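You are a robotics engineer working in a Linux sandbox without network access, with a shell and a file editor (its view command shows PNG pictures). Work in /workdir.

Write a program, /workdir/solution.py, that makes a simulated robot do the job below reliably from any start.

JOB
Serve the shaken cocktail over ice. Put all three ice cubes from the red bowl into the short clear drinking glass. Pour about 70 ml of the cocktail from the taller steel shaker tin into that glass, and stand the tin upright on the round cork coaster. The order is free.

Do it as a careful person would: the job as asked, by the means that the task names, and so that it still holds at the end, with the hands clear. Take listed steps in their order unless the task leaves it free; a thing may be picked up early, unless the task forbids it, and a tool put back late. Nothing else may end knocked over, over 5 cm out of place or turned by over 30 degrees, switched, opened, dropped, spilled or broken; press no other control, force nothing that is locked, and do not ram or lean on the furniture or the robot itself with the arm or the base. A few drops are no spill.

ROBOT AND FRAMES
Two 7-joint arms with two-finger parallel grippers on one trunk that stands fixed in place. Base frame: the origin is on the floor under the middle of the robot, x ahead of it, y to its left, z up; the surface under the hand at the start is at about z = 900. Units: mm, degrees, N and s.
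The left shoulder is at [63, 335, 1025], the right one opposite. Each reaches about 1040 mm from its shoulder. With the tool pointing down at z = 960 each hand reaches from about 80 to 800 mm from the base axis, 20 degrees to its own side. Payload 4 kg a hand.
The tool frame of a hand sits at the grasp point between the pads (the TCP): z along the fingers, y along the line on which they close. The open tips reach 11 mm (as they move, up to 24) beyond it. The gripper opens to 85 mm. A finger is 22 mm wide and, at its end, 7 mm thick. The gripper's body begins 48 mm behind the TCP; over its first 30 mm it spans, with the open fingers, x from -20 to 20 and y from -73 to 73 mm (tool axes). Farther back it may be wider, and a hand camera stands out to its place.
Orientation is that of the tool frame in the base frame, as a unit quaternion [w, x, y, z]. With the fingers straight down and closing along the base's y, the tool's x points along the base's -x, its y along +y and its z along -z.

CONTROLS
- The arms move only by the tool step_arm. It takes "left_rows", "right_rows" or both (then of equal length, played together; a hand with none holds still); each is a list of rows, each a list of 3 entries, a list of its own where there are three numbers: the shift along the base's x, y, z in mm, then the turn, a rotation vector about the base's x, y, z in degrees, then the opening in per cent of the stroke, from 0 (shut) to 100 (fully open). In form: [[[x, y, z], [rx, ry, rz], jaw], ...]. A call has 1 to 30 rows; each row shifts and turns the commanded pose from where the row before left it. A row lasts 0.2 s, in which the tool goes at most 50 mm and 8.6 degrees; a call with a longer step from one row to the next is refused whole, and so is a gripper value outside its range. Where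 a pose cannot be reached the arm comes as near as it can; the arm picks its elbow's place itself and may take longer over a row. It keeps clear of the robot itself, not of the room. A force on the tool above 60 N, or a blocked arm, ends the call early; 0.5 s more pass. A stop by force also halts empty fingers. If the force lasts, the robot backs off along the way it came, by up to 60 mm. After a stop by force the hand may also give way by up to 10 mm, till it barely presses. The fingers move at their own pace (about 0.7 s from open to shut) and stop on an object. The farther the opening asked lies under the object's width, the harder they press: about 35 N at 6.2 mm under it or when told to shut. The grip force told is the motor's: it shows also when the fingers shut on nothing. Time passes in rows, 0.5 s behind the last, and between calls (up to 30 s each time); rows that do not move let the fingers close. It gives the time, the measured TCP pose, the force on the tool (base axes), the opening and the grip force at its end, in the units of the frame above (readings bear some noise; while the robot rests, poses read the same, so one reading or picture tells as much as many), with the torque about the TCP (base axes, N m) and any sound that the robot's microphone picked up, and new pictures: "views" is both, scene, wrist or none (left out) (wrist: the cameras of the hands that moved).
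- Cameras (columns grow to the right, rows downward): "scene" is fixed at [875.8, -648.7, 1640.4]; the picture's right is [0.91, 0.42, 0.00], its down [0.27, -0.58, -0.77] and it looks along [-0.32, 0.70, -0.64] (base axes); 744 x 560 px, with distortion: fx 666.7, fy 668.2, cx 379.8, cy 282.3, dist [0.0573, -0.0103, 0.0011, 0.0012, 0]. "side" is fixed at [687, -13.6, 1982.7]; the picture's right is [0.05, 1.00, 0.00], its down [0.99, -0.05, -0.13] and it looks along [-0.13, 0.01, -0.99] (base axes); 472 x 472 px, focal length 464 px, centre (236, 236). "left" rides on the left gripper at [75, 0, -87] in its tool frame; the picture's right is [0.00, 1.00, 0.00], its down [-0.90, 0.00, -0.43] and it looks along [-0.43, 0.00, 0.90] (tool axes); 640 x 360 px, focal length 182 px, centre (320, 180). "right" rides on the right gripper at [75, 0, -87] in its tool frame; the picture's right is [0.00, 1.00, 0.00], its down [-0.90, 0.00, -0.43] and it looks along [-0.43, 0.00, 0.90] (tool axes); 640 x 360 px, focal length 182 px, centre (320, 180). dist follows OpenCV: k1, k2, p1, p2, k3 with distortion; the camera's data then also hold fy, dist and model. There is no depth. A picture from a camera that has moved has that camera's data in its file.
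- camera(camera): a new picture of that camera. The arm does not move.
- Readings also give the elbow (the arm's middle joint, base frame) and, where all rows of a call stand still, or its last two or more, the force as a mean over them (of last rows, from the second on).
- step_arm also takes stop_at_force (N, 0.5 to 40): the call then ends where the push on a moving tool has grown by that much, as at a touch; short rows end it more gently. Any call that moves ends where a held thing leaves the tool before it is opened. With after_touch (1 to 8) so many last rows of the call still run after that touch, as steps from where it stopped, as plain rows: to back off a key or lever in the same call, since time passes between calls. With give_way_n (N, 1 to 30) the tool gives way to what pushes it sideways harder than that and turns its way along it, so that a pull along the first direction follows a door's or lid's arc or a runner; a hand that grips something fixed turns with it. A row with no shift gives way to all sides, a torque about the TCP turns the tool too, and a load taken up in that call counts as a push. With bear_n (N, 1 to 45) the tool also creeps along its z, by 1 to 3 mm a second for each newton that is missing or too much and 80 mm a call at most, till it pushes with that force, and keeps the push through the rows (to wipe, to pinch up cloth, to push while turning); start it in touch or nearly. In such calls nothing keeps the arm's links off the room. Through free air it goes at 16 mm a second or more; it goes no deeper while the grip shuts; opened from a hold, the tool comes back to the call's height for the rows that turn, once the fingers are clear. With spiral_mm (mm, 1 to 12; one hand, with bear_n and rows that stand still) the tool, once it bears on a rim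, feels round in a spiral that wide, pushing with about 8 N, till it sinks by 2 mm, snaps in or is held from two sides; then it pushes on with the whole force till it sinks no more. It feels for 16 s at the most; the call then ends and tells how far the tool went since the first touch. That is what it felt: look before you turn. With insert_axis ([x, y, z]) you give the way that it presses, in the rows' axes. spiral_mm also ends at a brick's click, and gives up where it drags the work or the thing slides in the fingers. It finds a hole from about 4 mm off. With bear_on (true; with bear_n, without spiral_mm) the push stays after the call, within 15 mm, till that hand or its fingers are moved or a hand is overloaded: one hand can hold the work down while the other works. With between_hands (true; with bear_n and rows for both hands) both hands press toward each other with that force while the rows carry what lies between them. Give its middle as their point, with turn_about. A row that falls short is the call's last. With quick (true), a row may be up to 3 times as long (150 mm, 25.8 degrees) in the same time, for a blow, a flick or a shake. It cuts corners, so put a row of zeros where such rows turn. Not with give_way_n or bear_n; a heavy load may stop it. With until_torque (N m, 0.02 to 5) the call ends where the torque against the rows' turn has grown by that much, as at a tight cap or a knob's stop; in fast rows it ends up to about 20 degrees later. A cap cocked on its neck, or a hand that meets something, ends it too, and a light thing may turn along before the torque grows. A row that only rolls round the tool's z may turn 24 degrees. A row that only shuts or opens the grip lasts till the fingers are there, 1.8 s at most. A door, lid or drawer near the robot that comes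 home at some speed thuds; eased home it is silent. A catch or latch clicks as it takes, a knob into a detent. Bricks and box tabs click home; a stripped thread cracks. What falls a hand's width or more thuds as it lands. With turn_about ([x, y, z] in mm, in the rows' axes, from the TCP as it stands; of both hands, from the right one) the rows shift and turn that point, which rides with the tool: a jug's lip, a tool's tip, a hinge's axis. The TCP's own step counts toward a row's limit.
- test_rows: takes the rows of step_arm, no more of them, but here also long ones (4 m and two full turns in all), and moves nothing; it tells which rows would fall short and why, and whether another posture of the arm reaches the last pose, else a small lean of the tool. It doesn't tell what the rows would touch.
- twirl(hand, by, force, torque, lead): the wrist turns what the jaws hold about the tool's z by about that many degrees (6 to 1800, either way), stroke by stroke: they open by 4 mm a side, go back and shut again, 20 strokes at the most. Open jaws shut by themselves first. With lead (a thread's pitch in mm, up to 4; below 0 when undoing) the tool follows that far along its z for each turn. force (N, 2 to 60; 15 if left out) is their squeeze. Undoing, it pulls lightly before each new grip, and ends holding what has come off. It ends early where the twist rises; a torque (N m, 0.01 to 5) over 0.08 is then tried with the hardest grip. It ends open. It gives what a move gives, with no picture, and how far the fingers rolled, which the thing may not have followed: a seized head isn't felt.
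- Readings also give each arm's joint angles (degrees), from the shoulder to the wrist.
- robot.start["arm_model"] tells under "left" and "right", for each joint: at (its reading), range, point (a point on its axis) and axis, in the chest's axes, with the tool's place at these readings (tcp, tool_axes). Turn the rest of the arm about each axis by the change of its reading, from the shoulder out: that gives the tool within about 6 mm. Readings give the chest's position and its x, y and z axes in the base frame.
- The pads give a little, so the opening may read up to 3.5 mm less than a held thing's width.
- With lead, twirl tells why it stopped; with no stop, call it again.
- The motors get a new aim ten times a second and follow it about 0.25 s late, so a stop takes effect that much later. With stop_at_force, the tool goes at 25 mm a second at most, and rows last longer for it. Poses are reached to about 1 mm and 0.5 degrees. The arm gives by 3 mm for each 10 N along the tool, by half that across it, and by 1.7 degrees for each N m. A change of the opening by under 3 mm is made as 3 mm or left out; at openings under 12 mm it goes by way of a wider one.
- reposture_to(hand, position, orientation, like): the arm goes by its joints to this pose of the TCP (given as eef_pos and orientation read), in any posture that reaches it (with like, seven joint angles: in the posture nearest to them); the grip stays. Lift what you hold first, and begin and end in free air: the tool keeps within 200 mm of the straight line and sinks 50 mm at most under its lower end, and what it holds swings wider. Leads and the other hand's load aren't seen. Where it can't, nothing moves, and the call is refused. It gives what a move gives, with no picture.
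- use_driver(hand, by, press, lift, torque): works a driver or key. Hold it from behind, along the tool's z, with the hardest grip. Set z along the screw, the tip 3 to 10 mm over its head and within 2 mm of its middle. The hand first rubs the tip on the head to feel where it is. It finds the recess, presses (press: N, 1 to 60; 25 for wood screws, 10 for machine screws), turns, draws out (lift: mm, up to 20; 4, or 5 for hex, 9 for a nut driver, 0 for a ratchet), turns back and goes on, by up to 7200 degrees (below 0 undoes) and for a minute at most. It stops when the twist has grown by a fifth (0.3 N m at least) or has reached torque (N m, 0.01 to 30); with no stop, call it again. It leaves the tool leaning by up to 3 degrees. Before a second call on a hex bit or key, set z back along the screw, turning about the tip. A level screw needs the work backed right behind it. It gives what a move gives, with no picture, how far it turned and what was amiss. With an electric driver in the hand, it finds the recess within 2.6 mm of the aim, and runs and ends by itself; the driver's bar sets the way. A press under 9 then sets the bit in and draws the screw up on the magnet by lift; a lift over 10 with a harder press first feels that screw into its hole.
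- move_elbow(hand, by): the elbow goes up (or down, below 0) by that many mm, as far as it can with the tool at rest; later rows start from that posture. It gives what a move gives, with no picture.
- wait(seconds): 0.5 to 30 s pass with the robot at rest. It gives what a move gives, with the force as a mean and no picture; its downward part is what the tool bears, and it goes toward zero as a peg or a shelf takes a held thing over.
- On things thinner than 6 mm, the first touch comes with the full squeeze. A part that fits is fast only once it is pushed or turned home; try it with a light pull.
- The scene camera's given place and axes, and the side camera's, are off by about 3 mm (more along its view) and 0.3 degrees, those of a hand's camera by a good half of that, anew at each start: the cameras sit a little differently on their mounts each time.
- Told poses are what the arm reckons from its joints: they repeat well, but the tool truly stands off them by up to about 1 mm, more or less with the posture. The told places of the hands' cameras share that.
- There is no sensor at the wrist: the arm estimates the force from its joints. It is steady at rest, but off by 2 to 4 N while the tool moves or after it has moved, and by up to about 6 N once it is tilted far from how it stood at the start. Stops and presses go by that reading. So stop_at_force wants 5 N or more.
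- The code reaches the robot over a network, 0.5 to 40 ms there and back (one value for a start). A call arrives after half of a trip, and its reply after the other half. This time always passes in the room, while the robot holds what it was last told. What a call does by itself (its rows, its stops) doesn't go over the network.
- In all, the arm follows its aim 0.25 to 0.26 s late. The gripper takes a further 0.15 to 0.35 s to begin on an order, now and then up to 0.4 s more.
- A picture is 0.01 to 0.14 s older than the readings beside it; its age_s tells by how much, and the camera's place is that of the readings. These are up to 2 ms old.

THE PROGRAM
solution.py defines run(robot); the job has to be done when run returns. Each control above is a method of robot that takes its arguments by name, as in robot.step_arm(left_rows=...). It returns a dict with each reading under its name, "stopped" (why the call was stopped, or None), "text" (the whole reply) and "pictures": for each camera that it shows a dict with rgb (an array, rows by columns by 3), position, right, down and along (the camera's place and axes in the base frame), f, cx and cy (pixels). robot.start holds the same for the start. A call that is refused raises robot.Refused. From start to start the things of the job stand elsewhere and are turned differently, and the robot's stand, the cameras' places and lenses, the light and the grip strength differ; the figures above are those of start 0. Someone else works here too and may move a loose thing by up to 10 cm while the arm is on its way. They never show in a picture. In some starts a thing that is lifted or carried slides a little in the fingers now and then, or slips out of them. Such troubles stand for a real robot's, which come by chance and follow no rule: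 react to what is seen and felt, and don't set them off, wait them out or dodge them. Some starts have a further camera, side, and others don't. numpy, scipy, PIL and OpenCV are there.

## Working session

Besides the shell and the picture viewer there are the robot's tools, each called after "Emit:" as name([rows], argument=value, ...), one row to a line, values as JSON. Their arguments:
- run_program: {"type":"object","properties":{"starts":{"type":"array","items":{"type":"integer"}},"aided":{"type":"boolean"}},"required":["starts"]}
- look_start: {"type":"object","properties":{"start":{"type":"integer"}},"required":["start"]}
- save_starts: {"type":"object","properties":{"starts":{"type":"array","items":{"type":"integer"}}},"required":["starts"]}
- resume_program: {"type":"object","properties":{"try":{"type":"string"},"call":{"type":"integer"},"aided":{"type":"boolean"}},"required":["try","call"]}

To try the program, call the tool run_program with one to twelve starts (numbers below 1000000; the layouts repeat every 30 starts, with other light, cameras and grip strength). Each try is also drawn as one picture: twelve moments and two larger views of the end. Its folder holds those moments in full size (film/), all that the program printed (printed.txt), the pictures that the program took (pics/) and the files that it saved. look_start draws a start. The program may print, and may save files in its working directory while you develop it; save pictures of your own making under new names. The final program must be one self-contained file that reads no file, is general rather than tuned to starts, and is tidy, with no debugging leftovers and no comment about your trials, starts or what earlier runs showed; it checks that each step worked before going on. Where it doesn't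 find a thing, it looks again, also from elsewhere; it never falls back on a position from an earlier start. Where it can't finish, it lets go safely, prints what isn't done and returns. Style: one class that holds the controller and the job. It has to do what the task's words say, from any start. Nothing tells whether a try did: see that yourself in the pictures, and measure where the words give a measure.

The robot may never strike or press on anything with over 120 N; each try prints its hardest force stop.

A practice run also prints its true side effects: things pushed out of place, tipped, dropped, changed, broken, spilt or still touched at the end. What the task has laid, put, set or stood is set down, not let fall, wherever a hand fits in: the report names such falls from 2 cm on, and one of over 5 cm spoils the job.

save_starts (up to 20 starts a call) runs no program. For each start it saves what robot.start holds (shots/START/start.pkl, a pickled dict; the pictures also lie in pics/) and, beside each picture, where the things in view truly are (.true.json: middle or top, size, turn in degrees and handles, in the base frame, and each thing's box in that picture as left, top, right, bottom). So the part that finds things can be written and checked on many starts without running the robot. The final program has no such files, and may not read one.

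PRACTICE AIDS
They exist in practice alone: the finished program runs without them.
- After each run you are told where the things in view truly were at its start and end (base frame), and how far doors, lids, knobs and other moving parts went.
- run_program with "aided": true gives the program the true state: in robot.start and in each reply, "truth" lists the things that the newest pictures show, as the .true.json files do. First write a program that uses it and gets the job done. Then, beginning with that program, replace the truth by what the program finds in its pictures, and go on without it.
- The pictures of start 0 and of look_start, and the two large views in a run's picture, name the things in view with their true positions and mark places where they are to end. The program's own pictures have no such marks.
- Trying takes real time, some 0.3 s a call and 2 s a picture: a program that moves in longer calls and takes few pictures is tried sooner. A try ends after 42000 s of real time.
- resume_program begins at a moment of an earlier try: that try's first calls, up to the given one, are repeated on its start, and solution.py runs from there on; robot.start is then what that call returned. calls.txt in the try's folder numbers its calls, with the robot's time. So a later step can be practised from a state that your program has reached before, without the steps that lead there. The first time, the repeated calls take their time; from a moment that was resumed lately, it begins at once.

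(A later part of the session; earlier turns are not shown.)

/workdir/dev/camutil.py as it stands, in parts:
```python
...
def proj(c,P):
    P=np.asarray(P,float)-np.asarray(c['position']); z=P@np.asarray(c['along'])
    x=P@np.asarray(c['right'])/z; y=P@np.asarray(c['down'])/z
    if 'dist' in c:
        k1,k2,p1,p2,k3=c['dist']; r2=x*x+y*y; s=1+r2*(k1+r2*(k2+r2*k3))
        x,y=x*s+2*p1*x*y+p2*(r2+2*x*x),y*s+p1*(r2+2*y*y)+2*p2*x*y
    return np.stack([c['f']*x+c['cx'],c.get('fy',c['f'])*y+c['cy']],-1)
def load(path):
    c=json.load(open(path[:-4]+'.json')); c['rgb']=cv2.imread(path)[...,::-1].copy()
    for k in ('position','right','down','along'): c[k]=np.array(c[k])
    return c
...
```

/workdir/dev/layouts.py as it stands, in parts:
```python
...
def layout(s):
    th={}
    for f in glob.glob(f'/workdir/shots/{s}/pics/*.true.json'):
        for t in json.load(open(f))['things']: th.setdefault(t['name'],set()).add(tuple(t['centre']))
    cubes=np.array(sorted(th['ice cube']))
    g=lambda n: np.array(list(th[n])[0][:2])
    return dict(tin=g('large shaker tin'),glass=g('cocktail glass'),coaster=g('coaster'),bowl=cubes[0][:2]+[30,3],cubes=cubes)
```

View /workdir/view/a.png

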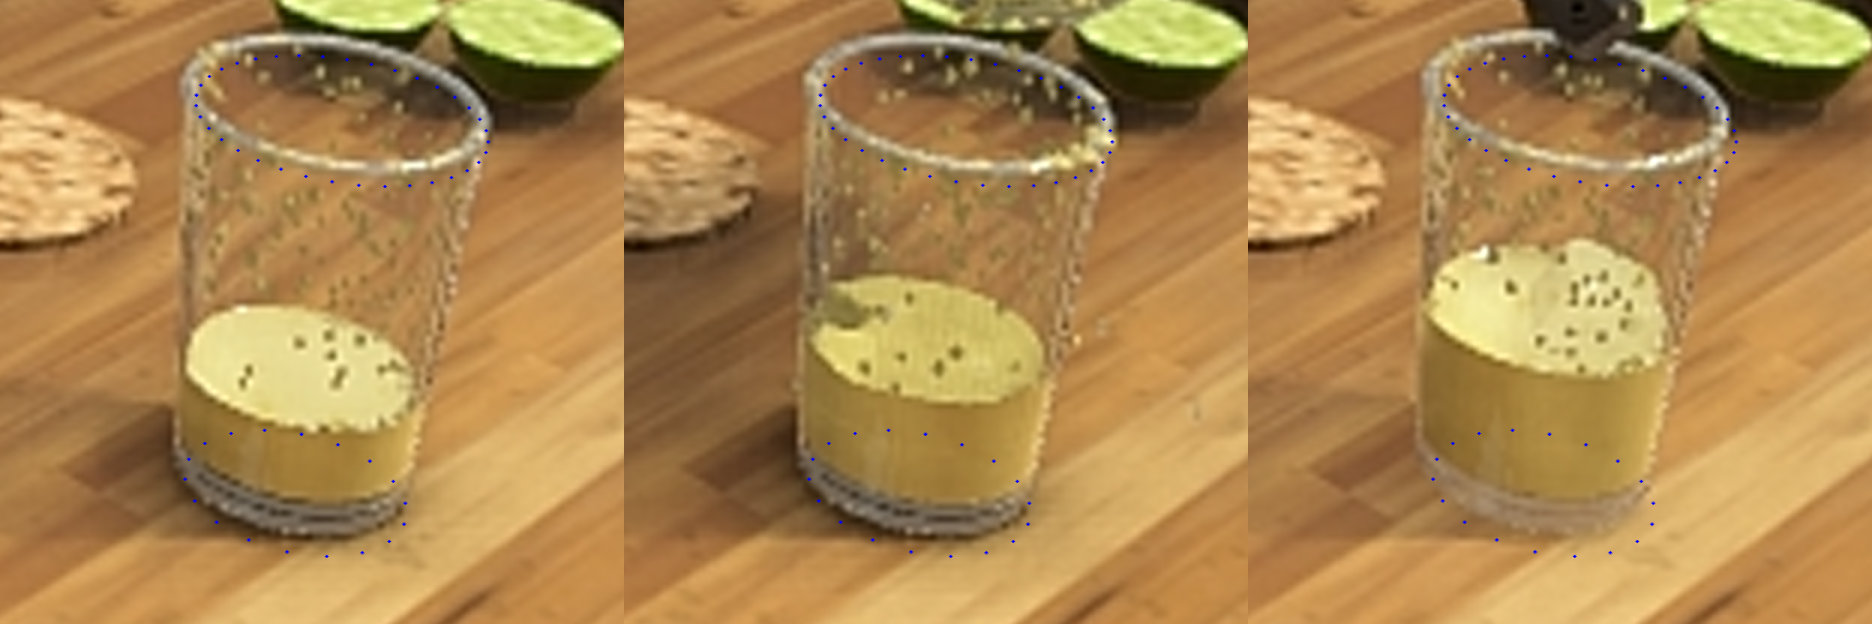

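```bash
cd /workdir; cat > dev/ring0.py <<'E'
import sys; sys.path.insert(0,'/workdir/dev')
from camutil import *; from layouts import layout
import time
STEP=2.0
X=np.arange(180,1060,STEP);Y=np.arange(-560,560,STEP)
def feats(c):
    L=np.log(c['rgb'].astype(np.float32)+12)
    return np.dstack([L.mean(2),2*(L[...,2]-L[...,0]),3*(L[...,1]-(L[...,0]+L[...,2])/2)])
def rect(c,F,z):
    P=np.stack(np.broadcast_arrays(X[:,None],Y[None,:],z),-1)
    q=(proj(c,P)-0.5).astype(np.float32); h,w=F.shape[:2]
    ok=((P-c['position'])@c['along']>30)&(q[...,0]>1)&(q[...,0]<w-2)&(q[...,1]>1)&(q[...,1]<h-2)
    return cv2.remap(F,q[...,0],q[...,1],cv2.INTER_LINEAR,borderMode=cv2.BORDER_REPLICATE),ok
def ring(c,F,r,z,eps=0.04,w=1.5):
    I,ok=rect(c,F,z); I=cv2.GaussianBlur(I,(0,0),0.6)
    gx=cv2.Sobel(I,cv2.CV_32F,0,1)/8; gy=cv2.Sobel(I,cv2.CV_32F,1,0)/8
    a=(gx*gx-gy*gy).sum(2);b=(2*gx*gy).sum(2);m=(gx*gx+gy*gy).sum(2)+eps**2
    n=int(r/STEP)+4;u=np.arange(-n,n+1)*STEP;U,V=np.meshgrid(u,u,indexing='ij');R=np.hypot(U,V)+1e-6
    K=np.exp(-0.5*((R-r)/w)**2);K/=K.sum()
    S=cv2.filter2D(a/m*ok,-1,K*(U*U-V*V)/R**2)+cv2.filter2D(b/m*ok,-1,K*2*U*V/R**2)
    return S,cv2.filter2D(ok.astype(np.float32),-1,K)
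SPEC=dict(glass=(36.5,1013.5),tin=(46.7,1078),coaster=(50,905),bowl=(91,995))
if __name__=='__main__':
  for s in range(40):
    d=pickle.load(open(f'/workdir/shots/{s}/start.pkl','rb'));L=layout(s);line=f'{s:2d}'
    Fs={n:feats(c) for n,c in d['pictures'].items()}
    for k,(r,z) in SPEC.items():
        M=[cv2.dilate(ring(d['pictures'][n],Fs[n],r,z)[0],np.ones((5,5))) for n in ('scene','side','left','right')]
        dist=np.hypot(X[:,None]-L[k][0],Y[None]-L[k][1])
        T=sum(np.maximum(m,0) for m in M)
        line+=f' | {k} '+' '.join(f'{100*m[dist<5].max():2.0f}/{100*m[dist>25].max():2.0f}' for m in M[:1])+' '+' '.join(f'{100*m[dist<5].max():2.0f}' for m in M[1:])+f' ={100*T[dist<8].max():3.0f}/{100*T[dist>25].max():3.0f}'
    print(line)
E
time python3 dev/ring0.py
```

```text
 0 | glass 90/52 83  5 -3 =177/114 | tin 85/66 86 89 85 =345/110 | coaster 75/69 66 32 22 =194/196 | bowl 88/54 92 51 70 =300/144
 1 | glass 85/48 66 78 76 =302/116 | tin 81/63 55 87 88 =311/110 | coaster 69/70 41 51  1 =161/191 | bowl 88/44 94 87 78 =347/167
 2 | glass 82/53 72 77  9 =234/121 | tin 86/73 75 65 72 =294/102 | coaster 78/66 52 74 37 =231/193 | bowl 88/44 89 81 65 =323/157
 3 | glass 84/49 62 68 21 =233/145 | tin 70/54 56 82 86 =294/142 | coaster 64/52 40 49 12 =165/179 | bowl 81/49 78 73 73 =305/153
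 4 | glass 82/47 81 78 19 =252/115 | tin 84/57 72 82 85 =323/105 | coaster 63/71 64 45 19 =184/163 | bowl 90/38 88 46 81 =304/134
 5 | glass 86/51 70 65 12 =234/123 | tin 71/66 87 74 86 =317/103 | coaster 71/57 60 65 24 =219/202 | bowl 89/45 86 81 68 =325/143
 6 | glass 85/45 70 68 33 =252/123 | tin 87/64 71 86 87 =325/105 | coaster 51/64 61 63  5 =174/185 | bowl 88/58 87 68 86 =329/164
 7 | glass 84/50 62 64 63 =273/120 | tin 78/69 63 82 85 =305/123 | coaster 71/56 64 43  4 =183/164 | bowl 89/56 84 82 78 =331/131
 8 | glass 75/51 72 47 13 =201/110 | tin 77/69 61 86 38 =253/107 | coaster 75/57 64 64  9 =207/180 | bowl 90/55 88 52 76 =306/134
 9 | glass 83/65 62 62 22 =227/151 | tin 92/65 81 81 83 =336/124 | coaster 73/54 51 67 20 =208/191 | bowl 88/49 86 86 81 =342/170
10 | glass 79/58 70 31 18 =195/120 | tin 92/78 70 89 76 =327/108 | coaster 66/58 39 55 20 =180/174 | bowl 94/56 83 70 93 =340/158
11 | glass 82/53 65 48 12 =203/132 | tin 79/62 84 88 85 =334/116 | coaster 67/72 53 57 15 =195/200 | bowl 93/43 75 63 91 =322/149
12 | glass 81/63 65  5 18 =173/140 | tin 91/65 60 87 88 =325/126 | coaster 74/49 64 29 20 =187/167 | bowl 88/47 88 55 74 =305/124
13 | glass 74/55 74 67 16 =230/125 | tin 79/66 58 80 80 =306/119 | coaster 66/64 56 64 50 =237/185 | bowl 88/70 89 50 69 =294/135
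14 | glass 73/61 52 51  8 =183/108 | tin 89/60 74 88 81 =332/127 | coaster 70/62 48 53 14 =188/188 | bowl 80/76 71 82 75 =312/173
15 | glass 86/53 78 30 12 =205/144 | tin 86/66 85 88 39 =297/129 | coaster 80/57 57 15 10 =163/194 | bowl 90/43 92 78 77 =337/145
16 | glass 74/59 53 48 17 =191/119 | tin 90/73 76 83 85 =334/108 | coaster 71/58 39 52  7 =171/169 | bowl 94/57 79 45 80 =298/142
17 | glass 86/60 87 74 17 =263/122 | tin 92/69 78 89 88 =343/140 | coaster 75/59 66 24 43 =192/155 | bowl 84/46 83 77 71 =312/157
18 | glass 81/48 82 24 15 =198/118 | tin 87/69 90 85 84 =345/101 | coaster 72/65 64 31 -2 =166/198 | bowl 85/39 87 81 71 =324/147
19 | glass 61/61 70  6 15 =154/106 | tin 78/77 65 84  0 =226/ 98 | coaster 81/53 57 71 21 =228/164 | bowl 86/50 72 47 36 =240/130
20 | glass 80/64 58 13  6 =148/113 | tin 91/82 72 84  0 =247/111 | coaster 78/59 61 67 47 =253/185 | bowl 95/57 93 51 33 =272/133
21 | glass 75/55 64 63 23 =223/123 | tin 82/55 60 82 57 =280/108 | coaster 65/64 63 37  9 =175/164 | bowl 88/46 90 44 76 =298/120
22 | glass 78/59 81 53 61 =274/122 | tin 92/78 74 82 85 =333/136 | coaster 71/56 50 45  9 =176/188 | bowl 90/53 87 84 80 =342/168
23 | glass 78/63 69 60 39 =244/125 | tin 91/78 77 89  0 =256/131 | coaster 65/62 58 37 33 =188/197 | bowl 95/51 82 41 34 =252/121
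24 | glass 85/62 80 10 21 =195/102 | tin 87/79 56 86  0 =230/108 | coaster 64/59 59 57  5 =184/140 | bowl 95/55 87 46 28 =256/121
25 | glass 82/58 62 64 17 =216/106 | tin 75/69 66 84 86 =311/123 | coaster 70/65 66 60 10 =207/186 | bowl 90/50 88 50 76 =305/129
26 | glass 82/54 58 74 21 =235/120 | tin 83/68 79 85 84 =324/117 | coaster 66/60 38 32  5 =137/210 | bowl 90/54 90 36 78 =294/134
27 | glass 79/66 73 62 33 =242/116 | tin 92/65 72 88 88 =340/115 | coaster 66/55 50 37 20 =174/171 | bowl 93/49 83 83 77 =337/143
28 | glass 89/54 67  3 16 =168/118 | tin 87/78 77 79 87 =328/114 | coaster 73/55 56 68  6 =203/194 | bowl 83/47 91 69 94 =337/160
29 | glass 90/47 86 73 39 =287/138 | tin 84/62 82 87 86 =339/116 | coaster 66/87 70 62 37 =236/195 | bowl 86/46 88 85 76 =335/147
30 | glass 76/63 57  7  6 =146/111 | tin 91/80 64 87 84 =326/107 | coaster 74/59 65 34 13 =187/170 | bowl 95/50 85 45 94 =318/123
31 | glass 76/51 71 70 66 =282/124 | tin 77/75 61 87 86 =311/129 | coaster 60/63 60 46 15 =177/184 | bowl 88/54 86 85 82 =340/155
32 | glass 78/51 62 68 38 =253/136 | tin 83/71 88 64  0 =236/124 | coaster 75/54 66 61 54 =256/186 | bowl 87/54 95 74 41 =297/148
33 | glass 76/68 74 69 13 =228/114 | tin 78/82 67 77 86 =307/157 | coaster 67/62 71 48 18 =204/164 | bowl 93/52 90 84 67 =334/161
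34 | glass 75/57 73 80 15 =238/136 | tin 80/71 63 60 84 =282/134 | coaster 42/67 77 69 11 =198/192 | bowl 86/46 90 43 93 =313/125
35 | glass 74/60 75 68 44 =257/115 | tin 89/81 84 85  0 =259/104 | coaster 63/53 55 49 59 =219/168 | bowl 95/50 93 87 39 =315/150
36 | glass 79/59 79 69 26 =248/123 | tin 82/66 82 80 86 =325/ 99 | coaster 46/61 58 55 -2 =158/191 | bowl 88/51 87 56 94 =325/163
37 | glass 55/65 76 41 63 =254/151 | tin 49/70 43 89 85 =309/121 | coaster 44/66 72 52  4 =178/178 | bowl 85/57 85 88 78 =336/167
38 | glass 74/49 76 48 14 =212/120 | tin 90/67 59 80 58 =297/117 | coaster 68/60 77 62 25 =231/182 | bowl 88/46 86 50 71 =296/138
39 | glass 85/52 82 72 12 =252/125 | tin 89/58 69 86 87 =330/105 | coaster 59/62 73 60  6 =190/175 | bowl 90/46 89 83 91 =353/157
real	0m31.899s
user	0m31.217s
sys	0m1.421s
```

```bash
cd /workdir && ls . dev runs view && cat dev/base.py dev/kin.py dev/camutil.py dev/ring0.py dev/layouts.py
```

```text
.:
dev
pics
runs
shots
solution.py
start0
view

dev:
__pycache__
base.py
camutil.py
kin.py
layouts.py
mont.py
ring0.py
show.sh
summ.py

runs:
003_start3
004_start3
005_start3
006_start3
007_start17
008_start17
009_start17

view:
a.png
b.png
import numpy as np, pickle
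from scipy.spatial.transform import Rotation as Rot
def unit(v): v=np.asarray(v,float); return v/np.linalg.norm(v)
def frame(z,x):
    z=unit(z); x=np.asarray(x,float); x=unit(x-z*(x@z)); return np.column_stack([x,np.cross(z,x),z])
def rot(axis,deg): return Rot.from_rotvec(unit(axis)*np.radians(deg)).as_matrix()
DOWN=frame([0,0,-1],[-1,0,0])
class Ctl:
    def __init__(s,robot):
        s.r=robot; s.last=robot.start; s.jaw={h:min(100,robot.start[h+'_grip_width']/0.85) for h in ('left','right')}
        s.cmd={h:s.pose(h) for h in ('left','right')}
    def note(s,rep):
        if 'left_eef_pos' in rep or 'right_eef_pos' in rep: s.last={**s.last,**rep}
        return rep
    def pose(s,h):
        q=s.last[h+'_orientation']; return np.array(s.last[h+'_eef_pos'],float),Rot.from_quat([q[1],q[2],q[3],q[0]]).as_matrix()
    def rows(s,h,p,R,jaw,v=40,w=8):
        p0,R0=s.cmd[h]; p=p0 if p is None else np.asarray(p,float); R=R0 if R is None else R; s.cmd[h]=(p,R)
        d=p-p0; rv=np.degrees(Rot.from_matrix(R@R0.T).as_rotvec())
        n=int(max(1,np.ceil(np.linalg.norm(d)/v),np.ceil(np.linalg.norm(rv)/w)))
        return [[(d/n).tolist(),(rv/n).tolist(),float(jaw)]]*n
    def go(s,h,p=None,R=None,mm=None,v=40,w=8,say=True,**kw):
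        if mm is not None: s.jaw[h]=min(100,mm/0.85)
        rows=s.rows(h,p,R,s.jaw[h],v,w)
        for i in range(0,len(rows),30):
            rep=s.note(s.r.step_arm(**{h+'_rows':rows[i:i+30]},**kw))
            if rep['stopped']: s.cmd[h]=s.pose(h); break
        if np.linalg.norm(s.cmd[h][0]-s.pose(h)[0])>6: print('SHORT',s.cmd[h][0]); s.cmd[h]=s.pose(h)
        if say: s.say(h,rep)
        return rep
    def grip(s,h,mm):
        s.jaw[h]=min(100,mm/0.85); rep=s.note(s.r.step_arm(**{h+'_rows':[[[0,0,0],[0,0,0],s.jaw[h]]]*3})); s.say(h,rep); return rep
    def repost(s,h,p,R,like):
        q=Rot.from_matrix(R).as_quat()
        rep=s.note(s.r.reposture_to(hand=h,position=[float(v) for v in p],orientation=[float(q[3]),*map(float,q[:3])],like=[float(v) for v in like])); s.cmd[h]=s.pose(h); s.say(h,rep); return rep
    def say(s,h,rep):
        print(f"t={rep['time']} {h} p={rep[h+'_eef_pos']} F={rep[h+'_ft_force']} w={rep[h+'_grip_width']} gf={rep[h+'_finger_force']} J={np.round(rep[h+'_joint angles']).astype(int).tolist()} {(rep['stopped'] or '')[:90]}", {k:v for k,v in rep.items() if 'sound' in k})
    def cam(s,c,name=None):
        rep=s.r.camera(camera=c)
        if name: pickle.dump(rep,open(name+'.pkl','wb'))
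        return rep
def things(rep,name):
    T=rep['truth']
    if isinstance(T,dict): T=T.get('things',T)
    return [t for t in T if t['name']==name]
import numpy as np,pickle
from base import frame,rot,unit,Rot
class Arm:
    def __init__(s,m,chest=(0,0,1024.8)):
        s.at=np.array(m['at']);s.range=np.array(m['range']);s.pt=np.array(m['point'])+chest;s.ax=np.array([unit(a) for a in m['axis']])
        s.tcp=np.array(m['tcp'])+chest;s.R=np.array(m['tool_axes']).T
    def fk(s,q):
        q=np.atleast_2d(q);n=len(q);R=np.tile(np.eye(3),(n,1,1));t=np.zeros((n,3));P=[];A=[]
        for j in range(7):
            P.append(R@s.pt[j]+t);A.append(R@s.ax[j])
            Rj=Rot.from_rotvec(np.radians(q[:,j]-s.at[j])[:,None]*s.ax[j]).as_matrix()
            t=t+np.einsum('nij,nj->ni',R,s.pt[j]-Rj@s.pt[j]);R=R@Rj
        return R@s.tcp+t,R@s.R,np.stack(P,1),np.stack(A,1)
    def ik(s,p,R,q0,it=60,w3=0.1):
        q=np.array(np.broadcast_to(q0,(len(p),7)),float)
        for i in range(it):
            pc,Rc,P,A=s.fk(q)
            e=np.concatenate([(p-pc)/300,Rot.from_matrix(R@Rc.transpose(0,2,1)).as_rotvec()],1)
            e*=np.minimum(1,0.4/np.maximum(np.linalg.norm(e,axis=1,keepdims=True),1e-9))
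            J=np.concatenate([np.cross(A,pc[:,None]-P)/300,A],2).transpose(0,2,1)
            Ji=J.transpose(0,2,1)@np.linalg.inv(J@J.transpose(0,2,1)+1e-3*np.eye(6))
            mid=s.range.mean(1);half=np.ptp(s.range,axis=1)/2
            u=(q-mid)/half; g=-0.1*u**7; g[:,2]-=w3*np.radians(q[:,2])
            if i>it-8: g*=0
            dq=g+np.einsum('nij,nj->ni',Ji,e-np.einsum('nij,nj->ni',J,g))
            q=np.clip(q+np.degrees(dq),s.range[:,0],s.range[:,1])
        pc,Rc,P,A=s.fk(q)
        err=np.linalg.norm(p-pc,axis=1)+300*Rot.from_matrix(R@Rc.transpose(0,2,1)).magnitude()
        return q,err,P
d=pickle.load(open('/workdir/shots/0/start.pkl','rb'))
ARM={h:Arm(d['arm_model'][h]) for h in ('left','right')}
def side(yaw,pitch,up=1):
    y,p=np.radians([yaw,pitch]); return frame([np.cos(y)*np.cos(p),np.sin(y)*np.cos(p),-np.sin(p)],[0,0,up])
import numpy as np,cv2,json,pickle
def proj(c,P):
    P=np.asarray(P,float)-np.asarray(c['position']); z=P@np.asarray(c['along'])
    x=P@np.asarray(c['right'])/z; y=P@np.asarray(c['down'])/z
    if 'dist' in c:
        k1,k2,p1,p2,k3=c['dist']; r2=x*x+y*y; s=1+r2*(k1+r2*(k2+r2*k3))
        x,y=x*s+2*p1*x*y+p2*(r2+2*x*x),y*s+p1*(r2+2*y*y)+2*p2*x*y
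    return np.stack([c['f']*x+c['cx'],c.get('fy',c['f'])*y+c['cy']],-1)
def load(path):
    c=json.load(open(path[:-4]+'.json')); c['rgb']=cv2.imread(path)[...,::-1].copy()
    for k in ('position','right','down','along'): c[k]=np.array(c[k])
    return c
def plane(c,o,u,v,nu,nv):
    U,V=np.meshgrid(np.arange(nu),np.arange(nv))
    P=np.asarray(o,float)+U[...,None]*np.asarray(u,float)+V[...,None]*np.asarray(v,float)
    q=proj(c,P).astype(np.float32)
    return cv2.remap(c['rgb'],q[...,0]-0.5,q[...,1]-0.5,cv2.INTER_CUBIC)
def circle(x,y,z,r,n=72):
    a=np.linspace(0,2*np.pi,n,endpoint=False); return np.stack([x+r*np.cos(a),y+r*np.sin(a),np.full(n,z)],1)
def crop(c,P,half,k):
    q=proj(c,P); x0,y0=int(q[0]-half),int(q[1]-half)
    M=np.array([[k,0,-k*x0+(k-1)/2],[0,k,-k*y0+(k-1)/2]],float)
    im=cv2.warpAffine(c['rgb'][...,::-1].copy(),M,(int(2*half*k),int(2*half*k)),flags=cv2.INTER_CUBIC)
    def draw(P,col,off=0.5):
        for u in (proj(c,P)-off)@M[:,:2].T+M[:,2]: cv2.circle(im,(int(u[0]*16),int(u[1]*16)),16,col,-1,cv2.LINE_AA,4)
    return im,draw
def pk(path):
    return list(pickle.load(open(path,'rb'))['pictures'].values())[0]
import sys; sys.path.insert(0,'/workdir/dev')
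from camutil import *; from layouts import layout
import time
STEP=2.0
X=np.arange(180,1060,STEP);Y=np.arange(-560,560,STEP)
def feats(c):
    L=np.log(c['rgb'].astype(np.float32)+12)
    return np.dstack([L.mean(2),2*(L[...,2]-L[...,0]),3*(L[...,1]-(L[...,0]+L[...,2])/2)])
def rect(c,F,z):
    P=np.stack(np.broadcast_arrays(X[:,None],Y[None,:],z),-1)
    q=(proj(c,P)-0.5).astype(np.float32); h,w=F.shape[:2]
    ok=((P-c['position'])@c['along']>30)&(q[...,0]>1)&(q[...,0]<w-2)&(q[...,1]>1)&(q[...,1]<h-2)
    return cv2.remap(F,q[...,0],q[...,1],cv2.INTER_LINEAR,borderMode=cv2.BORDER_REPLICATE),ok
def ring(c,F,r,z,eps=0.04,w=1.5):
    I,ok=rect(c,F,z); I=cv2.GaussianBlur(I,(0,0),0.6)
    gx=cv2.Sobel(I,cv2.CV_32F,0,1)/8; gy=cv2.Sobel(I,cv2.CV_32F,1,0)/8
    a=(gx*gx-gy*gy).sum(2);b=(2*gx*gy).sum(2);m=(gx*gx+gy*gy).sum(2)+eps**2
    n=int(r/STEP)+4;u=np.arange(-n,n+1)*STEP;U,V=np.meshgrid(u,u,indexing='ij');R=np.hypot(U,V)+1e-6
    K=np.exp(-0.5*((R-r)/w)**2);K/=K.sum()
    S=cv2.filter2D(a/m*ok,-1,K*(U*U-V*V)/R**2)+cv2.filter2D(b/m*ok,-1,K*2*U*V/R**2)
    return S,cv2.filter2D(ok.astype(np.float32),-1,K)
SPEC=dict(glass=(36.5,1013.5),tin=(46.7,1078),coaster=(50,905),bowl=(91,995))
if __name__=='__main__':
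  for s in range(40):
    d=pickle.load(open(f'/workdir/shots/{s}/start.pkl','rb'));L=layout(s);line=f'{s:2d}'
    Fs={n:feats(c) for n,c in d['pictures'].items()}
    for k,(r,z) in SPEC.items():
        M=[cv2.dilate(ring(d['pictures'][n],Fs[n],r,z)[0],np.ones((5,5))) for n in ('scene','side','left','right')]
        dist=np.hypot(X[:,None]-L[k][0],Y[None]-L[k][1])
        T=sum(np.maximum(m,0) for m in M)
        line+=f' | {k} '+' '.join(f'{100*m[dist<5].max():2.0f}/{100*m[dist>25].max():2.0f}' for m in M[:1])+' '+' '.join(f'{100*m[dist<5].max():2.0f}' for m in M[1:])+f' ={100*T[dist<8].max():3.0f}/{100*T[dist>25].max():3.0f}'
    print(line)
import json,glob,numpy as np
def layout(s):
    th={}
    for f in glob.glob(f'/workdir/shots/{s}/pics/*.true.json'):
        for t in json.load(open(f))['things']: th.setdefault(t['name'],set()).add(tuple(t['centre']))
    cubes=np.array(sorted(th['ice cube']))
    g=lambda n: np.array(list(th[n])[0][:2])
    return dict(tin=g('large shaker tin'),glass=g('cocktail glass'),coaster=g('coaster'),bowl=cubes[0][:2]+[30,3],cubes=cubes)
```

```bash
cd /workdir && cat solution.py && ls shots/0 shots/0/pics && cat shots/0/pics/*scene.true.json | head -c 5000
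```

```text
import sys,os; sys.path.insert(0,'/workdir/dev')
from base import *
from kin import *
def run(robot):
    c=Ctl(robot); c.jaw['left']=0
    say=c.say; c.say=lambda h,r:(say(h,r) if (h=='right' or r['stopped']) else None)
    g=np.array([774.,122,1015])
    R0=side(40,8)
    yaw=10; R=side(yaw,8); hd=np.array([np.cos(np.radians(yaw)),np.sin(np.radians(yaw)),0]); right=np.cross(hd,[0,0,1])
    lip0=np.array([0,0,110.])+right*47
    def pose(a,lip):
        T=rot(hd,a); return lip-T@lip0,T@R
    def heard(r): return [l for l in r['text'].split('\n') if 'sound' in l or 'hear' in l]
    c.go('left',[471,131,1100],R0,v=15)
    c.go('left',*pose(0,g-right*40+[0,0,200]),v=15,w=4)
    c.go('right',[480,-250,1150],rot([0,0,1],-90)@DOWN,mm=85)
    c.go('right',[480,-250,1150],rot([0,0,1],-178)@DOWN)
    Rr=side(55,30); d=unit([Rr[0,2],Rr[1,2],0])
    c.go('right',g-d*200+[0,0,70],Rr)
    c.go('right',g-d*105+[0,0,-5],Rr,v=20)
    c.go('left',*pose(45,g-right*25+[0,0,50]),v=12,w=4)
    c.go('left',*pose(66,g-right*18+[0,0,18]),v=8,w=2)
    c.cam('right','b66')
    c.go('left',*pose(80,g-right*18+[0,0,12]),v=8,w=1.5)
    for k in range(8):
        c.cam('right',f'b80_{k}'); c.note(robot.wait(seconds=0.5))
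    c.go('left',*pose(82,g-right*18+[0,0,12]),v=8,w=1.5)
    for k in range(3):
        c.cam('right',f'b82_{k}'); c.note(robot.wait(seconds=1))
    c.go('left',*pose(50,g-right*25+[0,0,50]),v=12,w=4)
    c.go('left',*pose(0,g-right*40+[0,0,200]),v=15,w=4)
    c.go('left',[471,131,1100],R0,v=15); c.go('left',[471,131,975],R0,v=15); c.go('left',[471,131,967],R0,v=2); c.grip('left',85)
    c.go('left',np.array([471,131,968])-R0[:,2]*100,R0,v=15)
    c.go('left',[300,150,1200],side(20,8))
    c.cam('right','e0')
    for k,(yw,pt,dist,z) in enumerate([(20,20,60,965),(0,15,50,960),(30,45,50,1030)]):
        Rr=side(yw,pt); d=unit([Rr[0,2],Rr[1,2],0])
        c.go('right',[*(g-d*100)[:2],1040],Rr,v=20)
        c.go('right',[*(g-d*dist)[:2],z],Rr,v=20); c.cam('right',f'e{k+1}')
        c.go('right',[*(g-d*100)[:2],1040],Rr,v=20)
    c.cam('side','es')
    RD=rot([0,0,1],180)@DOWN
    for k,cu in enumerate([(608,-247),(579,-250),(548,-250)]):
        c.go('right',[cu[0],cu[1],1070],RD,mm=42); c.cam('right')
        c.go('right',[cu[0],cu[1],935],RD,v=20)
        c.go('right',[cu[0],cu[1],925],RD,v=4)
        c.grip('right',28)
        rep=c.go('right',[cu[0],cu[1],1060],RD,v=20)
        if rep['stopped']: return
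        Rr=side(33,45); tip=g+[0,0,-12]; p=tip-Rr[:,2]*15
        c.go('right',p+[0,0,45],Rr); c.cam('right',f'i{k}a')
        c.go('right',p,Rr,v=8); c.cam('right',f'i{k}b')
        rep=c.grip('right',37); print(heard(rep)); c.cam('right',f'i{k}c')
        c.go('right',p+[0,0,45],Rr,v=20)
        rep=c.cam('side',f'i{k}s'); print([(t['centre'],t['tilt']) for t in things(rep,'ice cube')+things(rep,'cocktail glass')])
    Rr=side(20,20); d=unit([Rr[0,2],Rr[1,2],0])
    c.go('right',[*(g-d*100)[:2],1060],Rr,v=20,mm=85)
    c.go('right',[*(g-d*60)[:2],965],Rr,v=20); c.cam('right',f'e9')
    c.go('right',[*(g-d*100)[:2],1060],Rr,v=20)
shots/0:
pics
start.pkl

shots/0/pics:
000_left.json
000_left.png
000_left.true.json
000_right.json
000_right.png
000_right.true.json
000_scene.json
000_scene.png
000_scene.true.json
000_side.json
000_side.png
000_side.true.json
{"time_s": 0.0, "things": [{"name": "ice cube", "centre": [629.0, -250.0, 916.0], "size": [32.0, 28.0, 24.0], "yaw": 90.0, "tilt": 0, "foot_top_z": [904.0, 928.0], "box": [319, 480, 348, 515]}, {"name": "cocktail glass", "centre": [866.0, 164.0, 958.0], "size": [76.0, 74.0, 115.0], "yaw": 48.0, "tilt": 0, "foot_top_z": [900.0, 1015.0], "box": [573, 270, 637, 357]}, {"name": "ice cube", "centre": [658.0, -247.0, 916.0], "size": [32.0, 29.0, 24.0], "yaw": 90.0, "tilt": 0, "foot_top_z": [904.0, 928.0], "box": [341, 487, 372, 518]}, {"name": "ice cube", "centre": [598.0, -250.0, 917.0], "size": [32.0, 29.0, 25.0], "yaw": 90.0, "tilt": 0, "foot_top_z": [904.0, 929.0], "box": [297, 471, 327, 506]}, {"name": "large shaker tin", "centre": [467.0, 157.0, 989.0], "size": [94.0, 94.0, 178.0], "yaw": -92.0, "tilt": 0, "foot_top_z": [900.0, 1078.0], "box": [328, 177, 387, 290]}, {"name": "coaster", "centre": [678.0, 121.0, 903.0], "size":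 [100.0, 100.0, 6.0], "yaw": 29.0, "tilt": 0, "foot_top_z": [900.0, 906.0], "box": [437, 303, 500, 348]}, {"name": "rosemary sprig", "centre": [453.0, 264.0, 904.0], "size": [91.0, 24.0, 8.0], "yaw": -30.0, "tilt": 0, "foot_top_z": [900.0, 908.0], "box": [381, 240, 394, 255]}, {"name": "rosemary sprig", "centre": [464.0, 309.0, 922.0], "size": [107.0, 24.0, 8.0], "yaw": 166.0, "tilt": 7, "foot_top_z": [912.0, 933.0], "box": [385, 217, 417, 230]}, {"name": "cocktail strainer", "centre": [507.0, -115.0, 908.0], "size": [166.0, 116.0, 17.0], "yaw": 116.0, "tilt": 180, "foot_top_z": [900.0, 917.0], "box": [258, 354, 319, 428]}, {"name": "rosemary sprig", "centre": [508.0, 249.0, 909.0], "size": [86.0, 26.0, 8.0], "yaw": -11.0, "tilt": 7, "foot_top_z": [899.0, 919.0], "box": [383, 241, 425, 264]}, {"name": "rosemary sprig", "centre": [448.0, 314.0, 904.0], "size": [91.0, 20.0, 8.0], "yaw": -53.0, "tilt": 0, "foot_top_z": [900.0, 908.0], "box": [384, 225, 395, 242]}, {"name": "rosemary sprig", "centre": [486.0, 308.0, 913.0], "size": [118.0, 24.0, 8.0], "yaw": 175.0, "tilt": 3, "foot_top_z": [906.0, 919.0], "box": [384, 223, 433, 238]}, {"name": "rosemary sprig", "centre": [508.0, 307.0, 922.0], "size": [81.0, 21.0, 8.0], "yaw": -100.0, "tilt": 18, "foot_top_z": [906.0, 939.0], "box": [400, 213, 426, 245]}, {"name": "rosemary sprig", "centre": [490.0, 304.0, 904.0], "size": [108.0, 23.0, 8.0], "yaw": -54.0, "tilt": 0, "foot_top_z": [900.0, 909.0], "box": [397, 220, 415, 253]}, {"name": "rosemary sprig", "centre": [482.0, 332.0, 911.0], "size": [118.0, 23.0, 8.0], "yaw": 174.0, "tilt": 10, "foot_top_z": [902.0, 919.0], "box": [385, 214, 434, 234]}, {"name": "rosemary sprig", "centre": [534.0, 297.0, 904.0], "size": [111.0, 22.0, 8.0], "yaw": -55.0, "tilt": 2, "foot_top_z": [899.0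, 909.0], "box": [417, 229, 437, 264]}]}
```

View /workdir/start0/pics/000_scene.png

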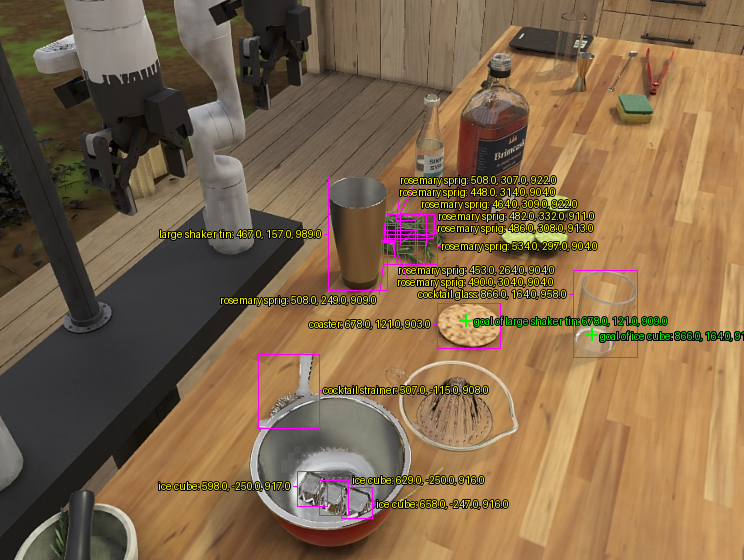

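```bash
cd /workdir && cat dev/mont.py && python3 dev/mont.py view/a.png 2 1.4 shots/0/pics/000_left.png shots/0/pics/000_right.png shots/16/pics/000_left.png shots/16/pics/000_right.png && python3 - <<'E'
import sys; sys.path.insert(0,'dev')
from layouts import layout
import numpy as np
for s in range(30):
    L=layout(s); print(s,L['tin'],L['glass'],L['coaster'],L['bowl'], int(np.linalg.norm(L['tin']-L['glass'])), int(np.linalg.norm(L['coaster']-L['glass'])), int(np.linalg.norm(L['coaster']-L['tin'])))
E
```

```text
import sys,cv2,numpy as np
def mont(files,cols,scale=1.0,labels=None):
    ims=[cv2.imread(f) if isinstance(f,str) else f for f in files]
    ims=[cv2.resize(i,None,fx=scale,fy=scale,interpolation=cv2.INTER_AREA if scale<1 else cv2.INTER_CUBIC) for i in ims]
    h=max(i.shape[0] for i in ims);w=max(i.shape[1] for i in ims)
    rows=(len(ims)+cols-1)//cols
    out=np.zeros((rows*h,cols*w,3),np.uint8)
    for k,i in enumerate(ims):
        r,c=divmod(k,cols); out[r*h:r*h+i.shape[0],c*w:c*w+i.shape[1]]=i
        if labels: cv2.putText(out,str(labels[k]),(c*w+5,r*h+20),0,0.6,(0,255,255),2)
    return out
if __name__=='__main__':
    cv2.imwrite(sys.argv[1],mont(sys.argv[4:],int(sys.argv[2]),float(sys.argv[3]),[f.split('/')[-1][:-4] for f in sys.argv[4:]]))
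0 [467. 157.] [866. 164.] [678. 121.] [ 628. -247.] 399 192 214
1 [320. 109.] [521. 137.] [779. 243.] [ 528. -247.] 202 278 478
2 [414.  15.] [730. 153.] [601. 208.] [ 578. -297.] 344 140 268
3 [338. 118.] [606.  58.] [781. 100.] [ 578. -297.] 274 179 443
4 [427.  65.] [638. 127.] [769. 226.] [ 628. -247.] 219 164 378
5 [406.  46.] [788. 148.] [592.  98.] [ 578. -297.] 395 202 193
6 [405. 111.] [611. 151.] [841. 209.] [ 578. -197.] 209 237 446
7 [333. 100.] [555. 248.] [714. 150.] [ 528. -247.] 266 186 384
8 [509.  83.] [647. 137.] [820. 111.] [ 628. -297.] 148 174 312
9 [428. 182.] [655. 146.] [769. 247.] [ 528. -197.] 229 152 347
10 [488. 128.] [811.  11.] [777. 201.] [ 578. -247.] 343 193 298
11 [429. 134.] [678. 198.] [807. 250.] [ 578. -197.] 257 139 395
12 [427. 199.] [823. 266.] [616. 151.] [ 578. -197.] 401 236 195
13 [410.  74.] [644. 131.] [892.  92.] [ 628. -297.] 240 251 482
14 [435. 169.] [713. 148.] [751. 294.] [ 528. -197.] 278 150 339
15 [537.  97.] [806.  85.] [674. 133.] [ 528. -247.] 269 140 141
16 [421. 123.] [666. 190.] [924. 286.] [ 628. -247.] 253 275 528
17 [471. 131.] [774. 122.] [612. 187.] [ 578. -247.] 303 174 151
18 [457. 135.] [783. 184.] [653. 128.] [ 578. -247.] 329 141 196
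19 [388. 144.] [878.  89.] [749. 241.] [ 628. -197.] 493 199 373
20 [452.  85.] [881. 110.] [740.  86.] [ 628. -297.] 429 143 288
21 [490.  68.] [637. 112.] [810. 143.] [ 628. -247.] 153 175 328
22 [341.  86.] [761.  -3.] [837. 161.] [ 528. -247.] 429 180 501
23 [479. 171.] [624. 165.] [815. 159.] [ 628. -197.] 145 191 336
24 [425.  98.] [ 869. -112.] [837. 145.] [ 628. -297.] 491 258 414
25 [351. 159.] [698. 169.] [843. 305.] [ 578. -197.] 347 198 513
26 [468. 187.] [622. 144.] [895. 231.] [ 628. -197.] 159 286 429
27 [461. 131.] [614. 159.] [752. 203.] [ 528. -247.] 155 144 299
28 [361. 111.] [877.  83.] [675. 186.] [ 578. -197.] 516 226 322
29 [372. 116.] [807. -18.] [624. 179.] [ 528. -247.] 455 268 259
```

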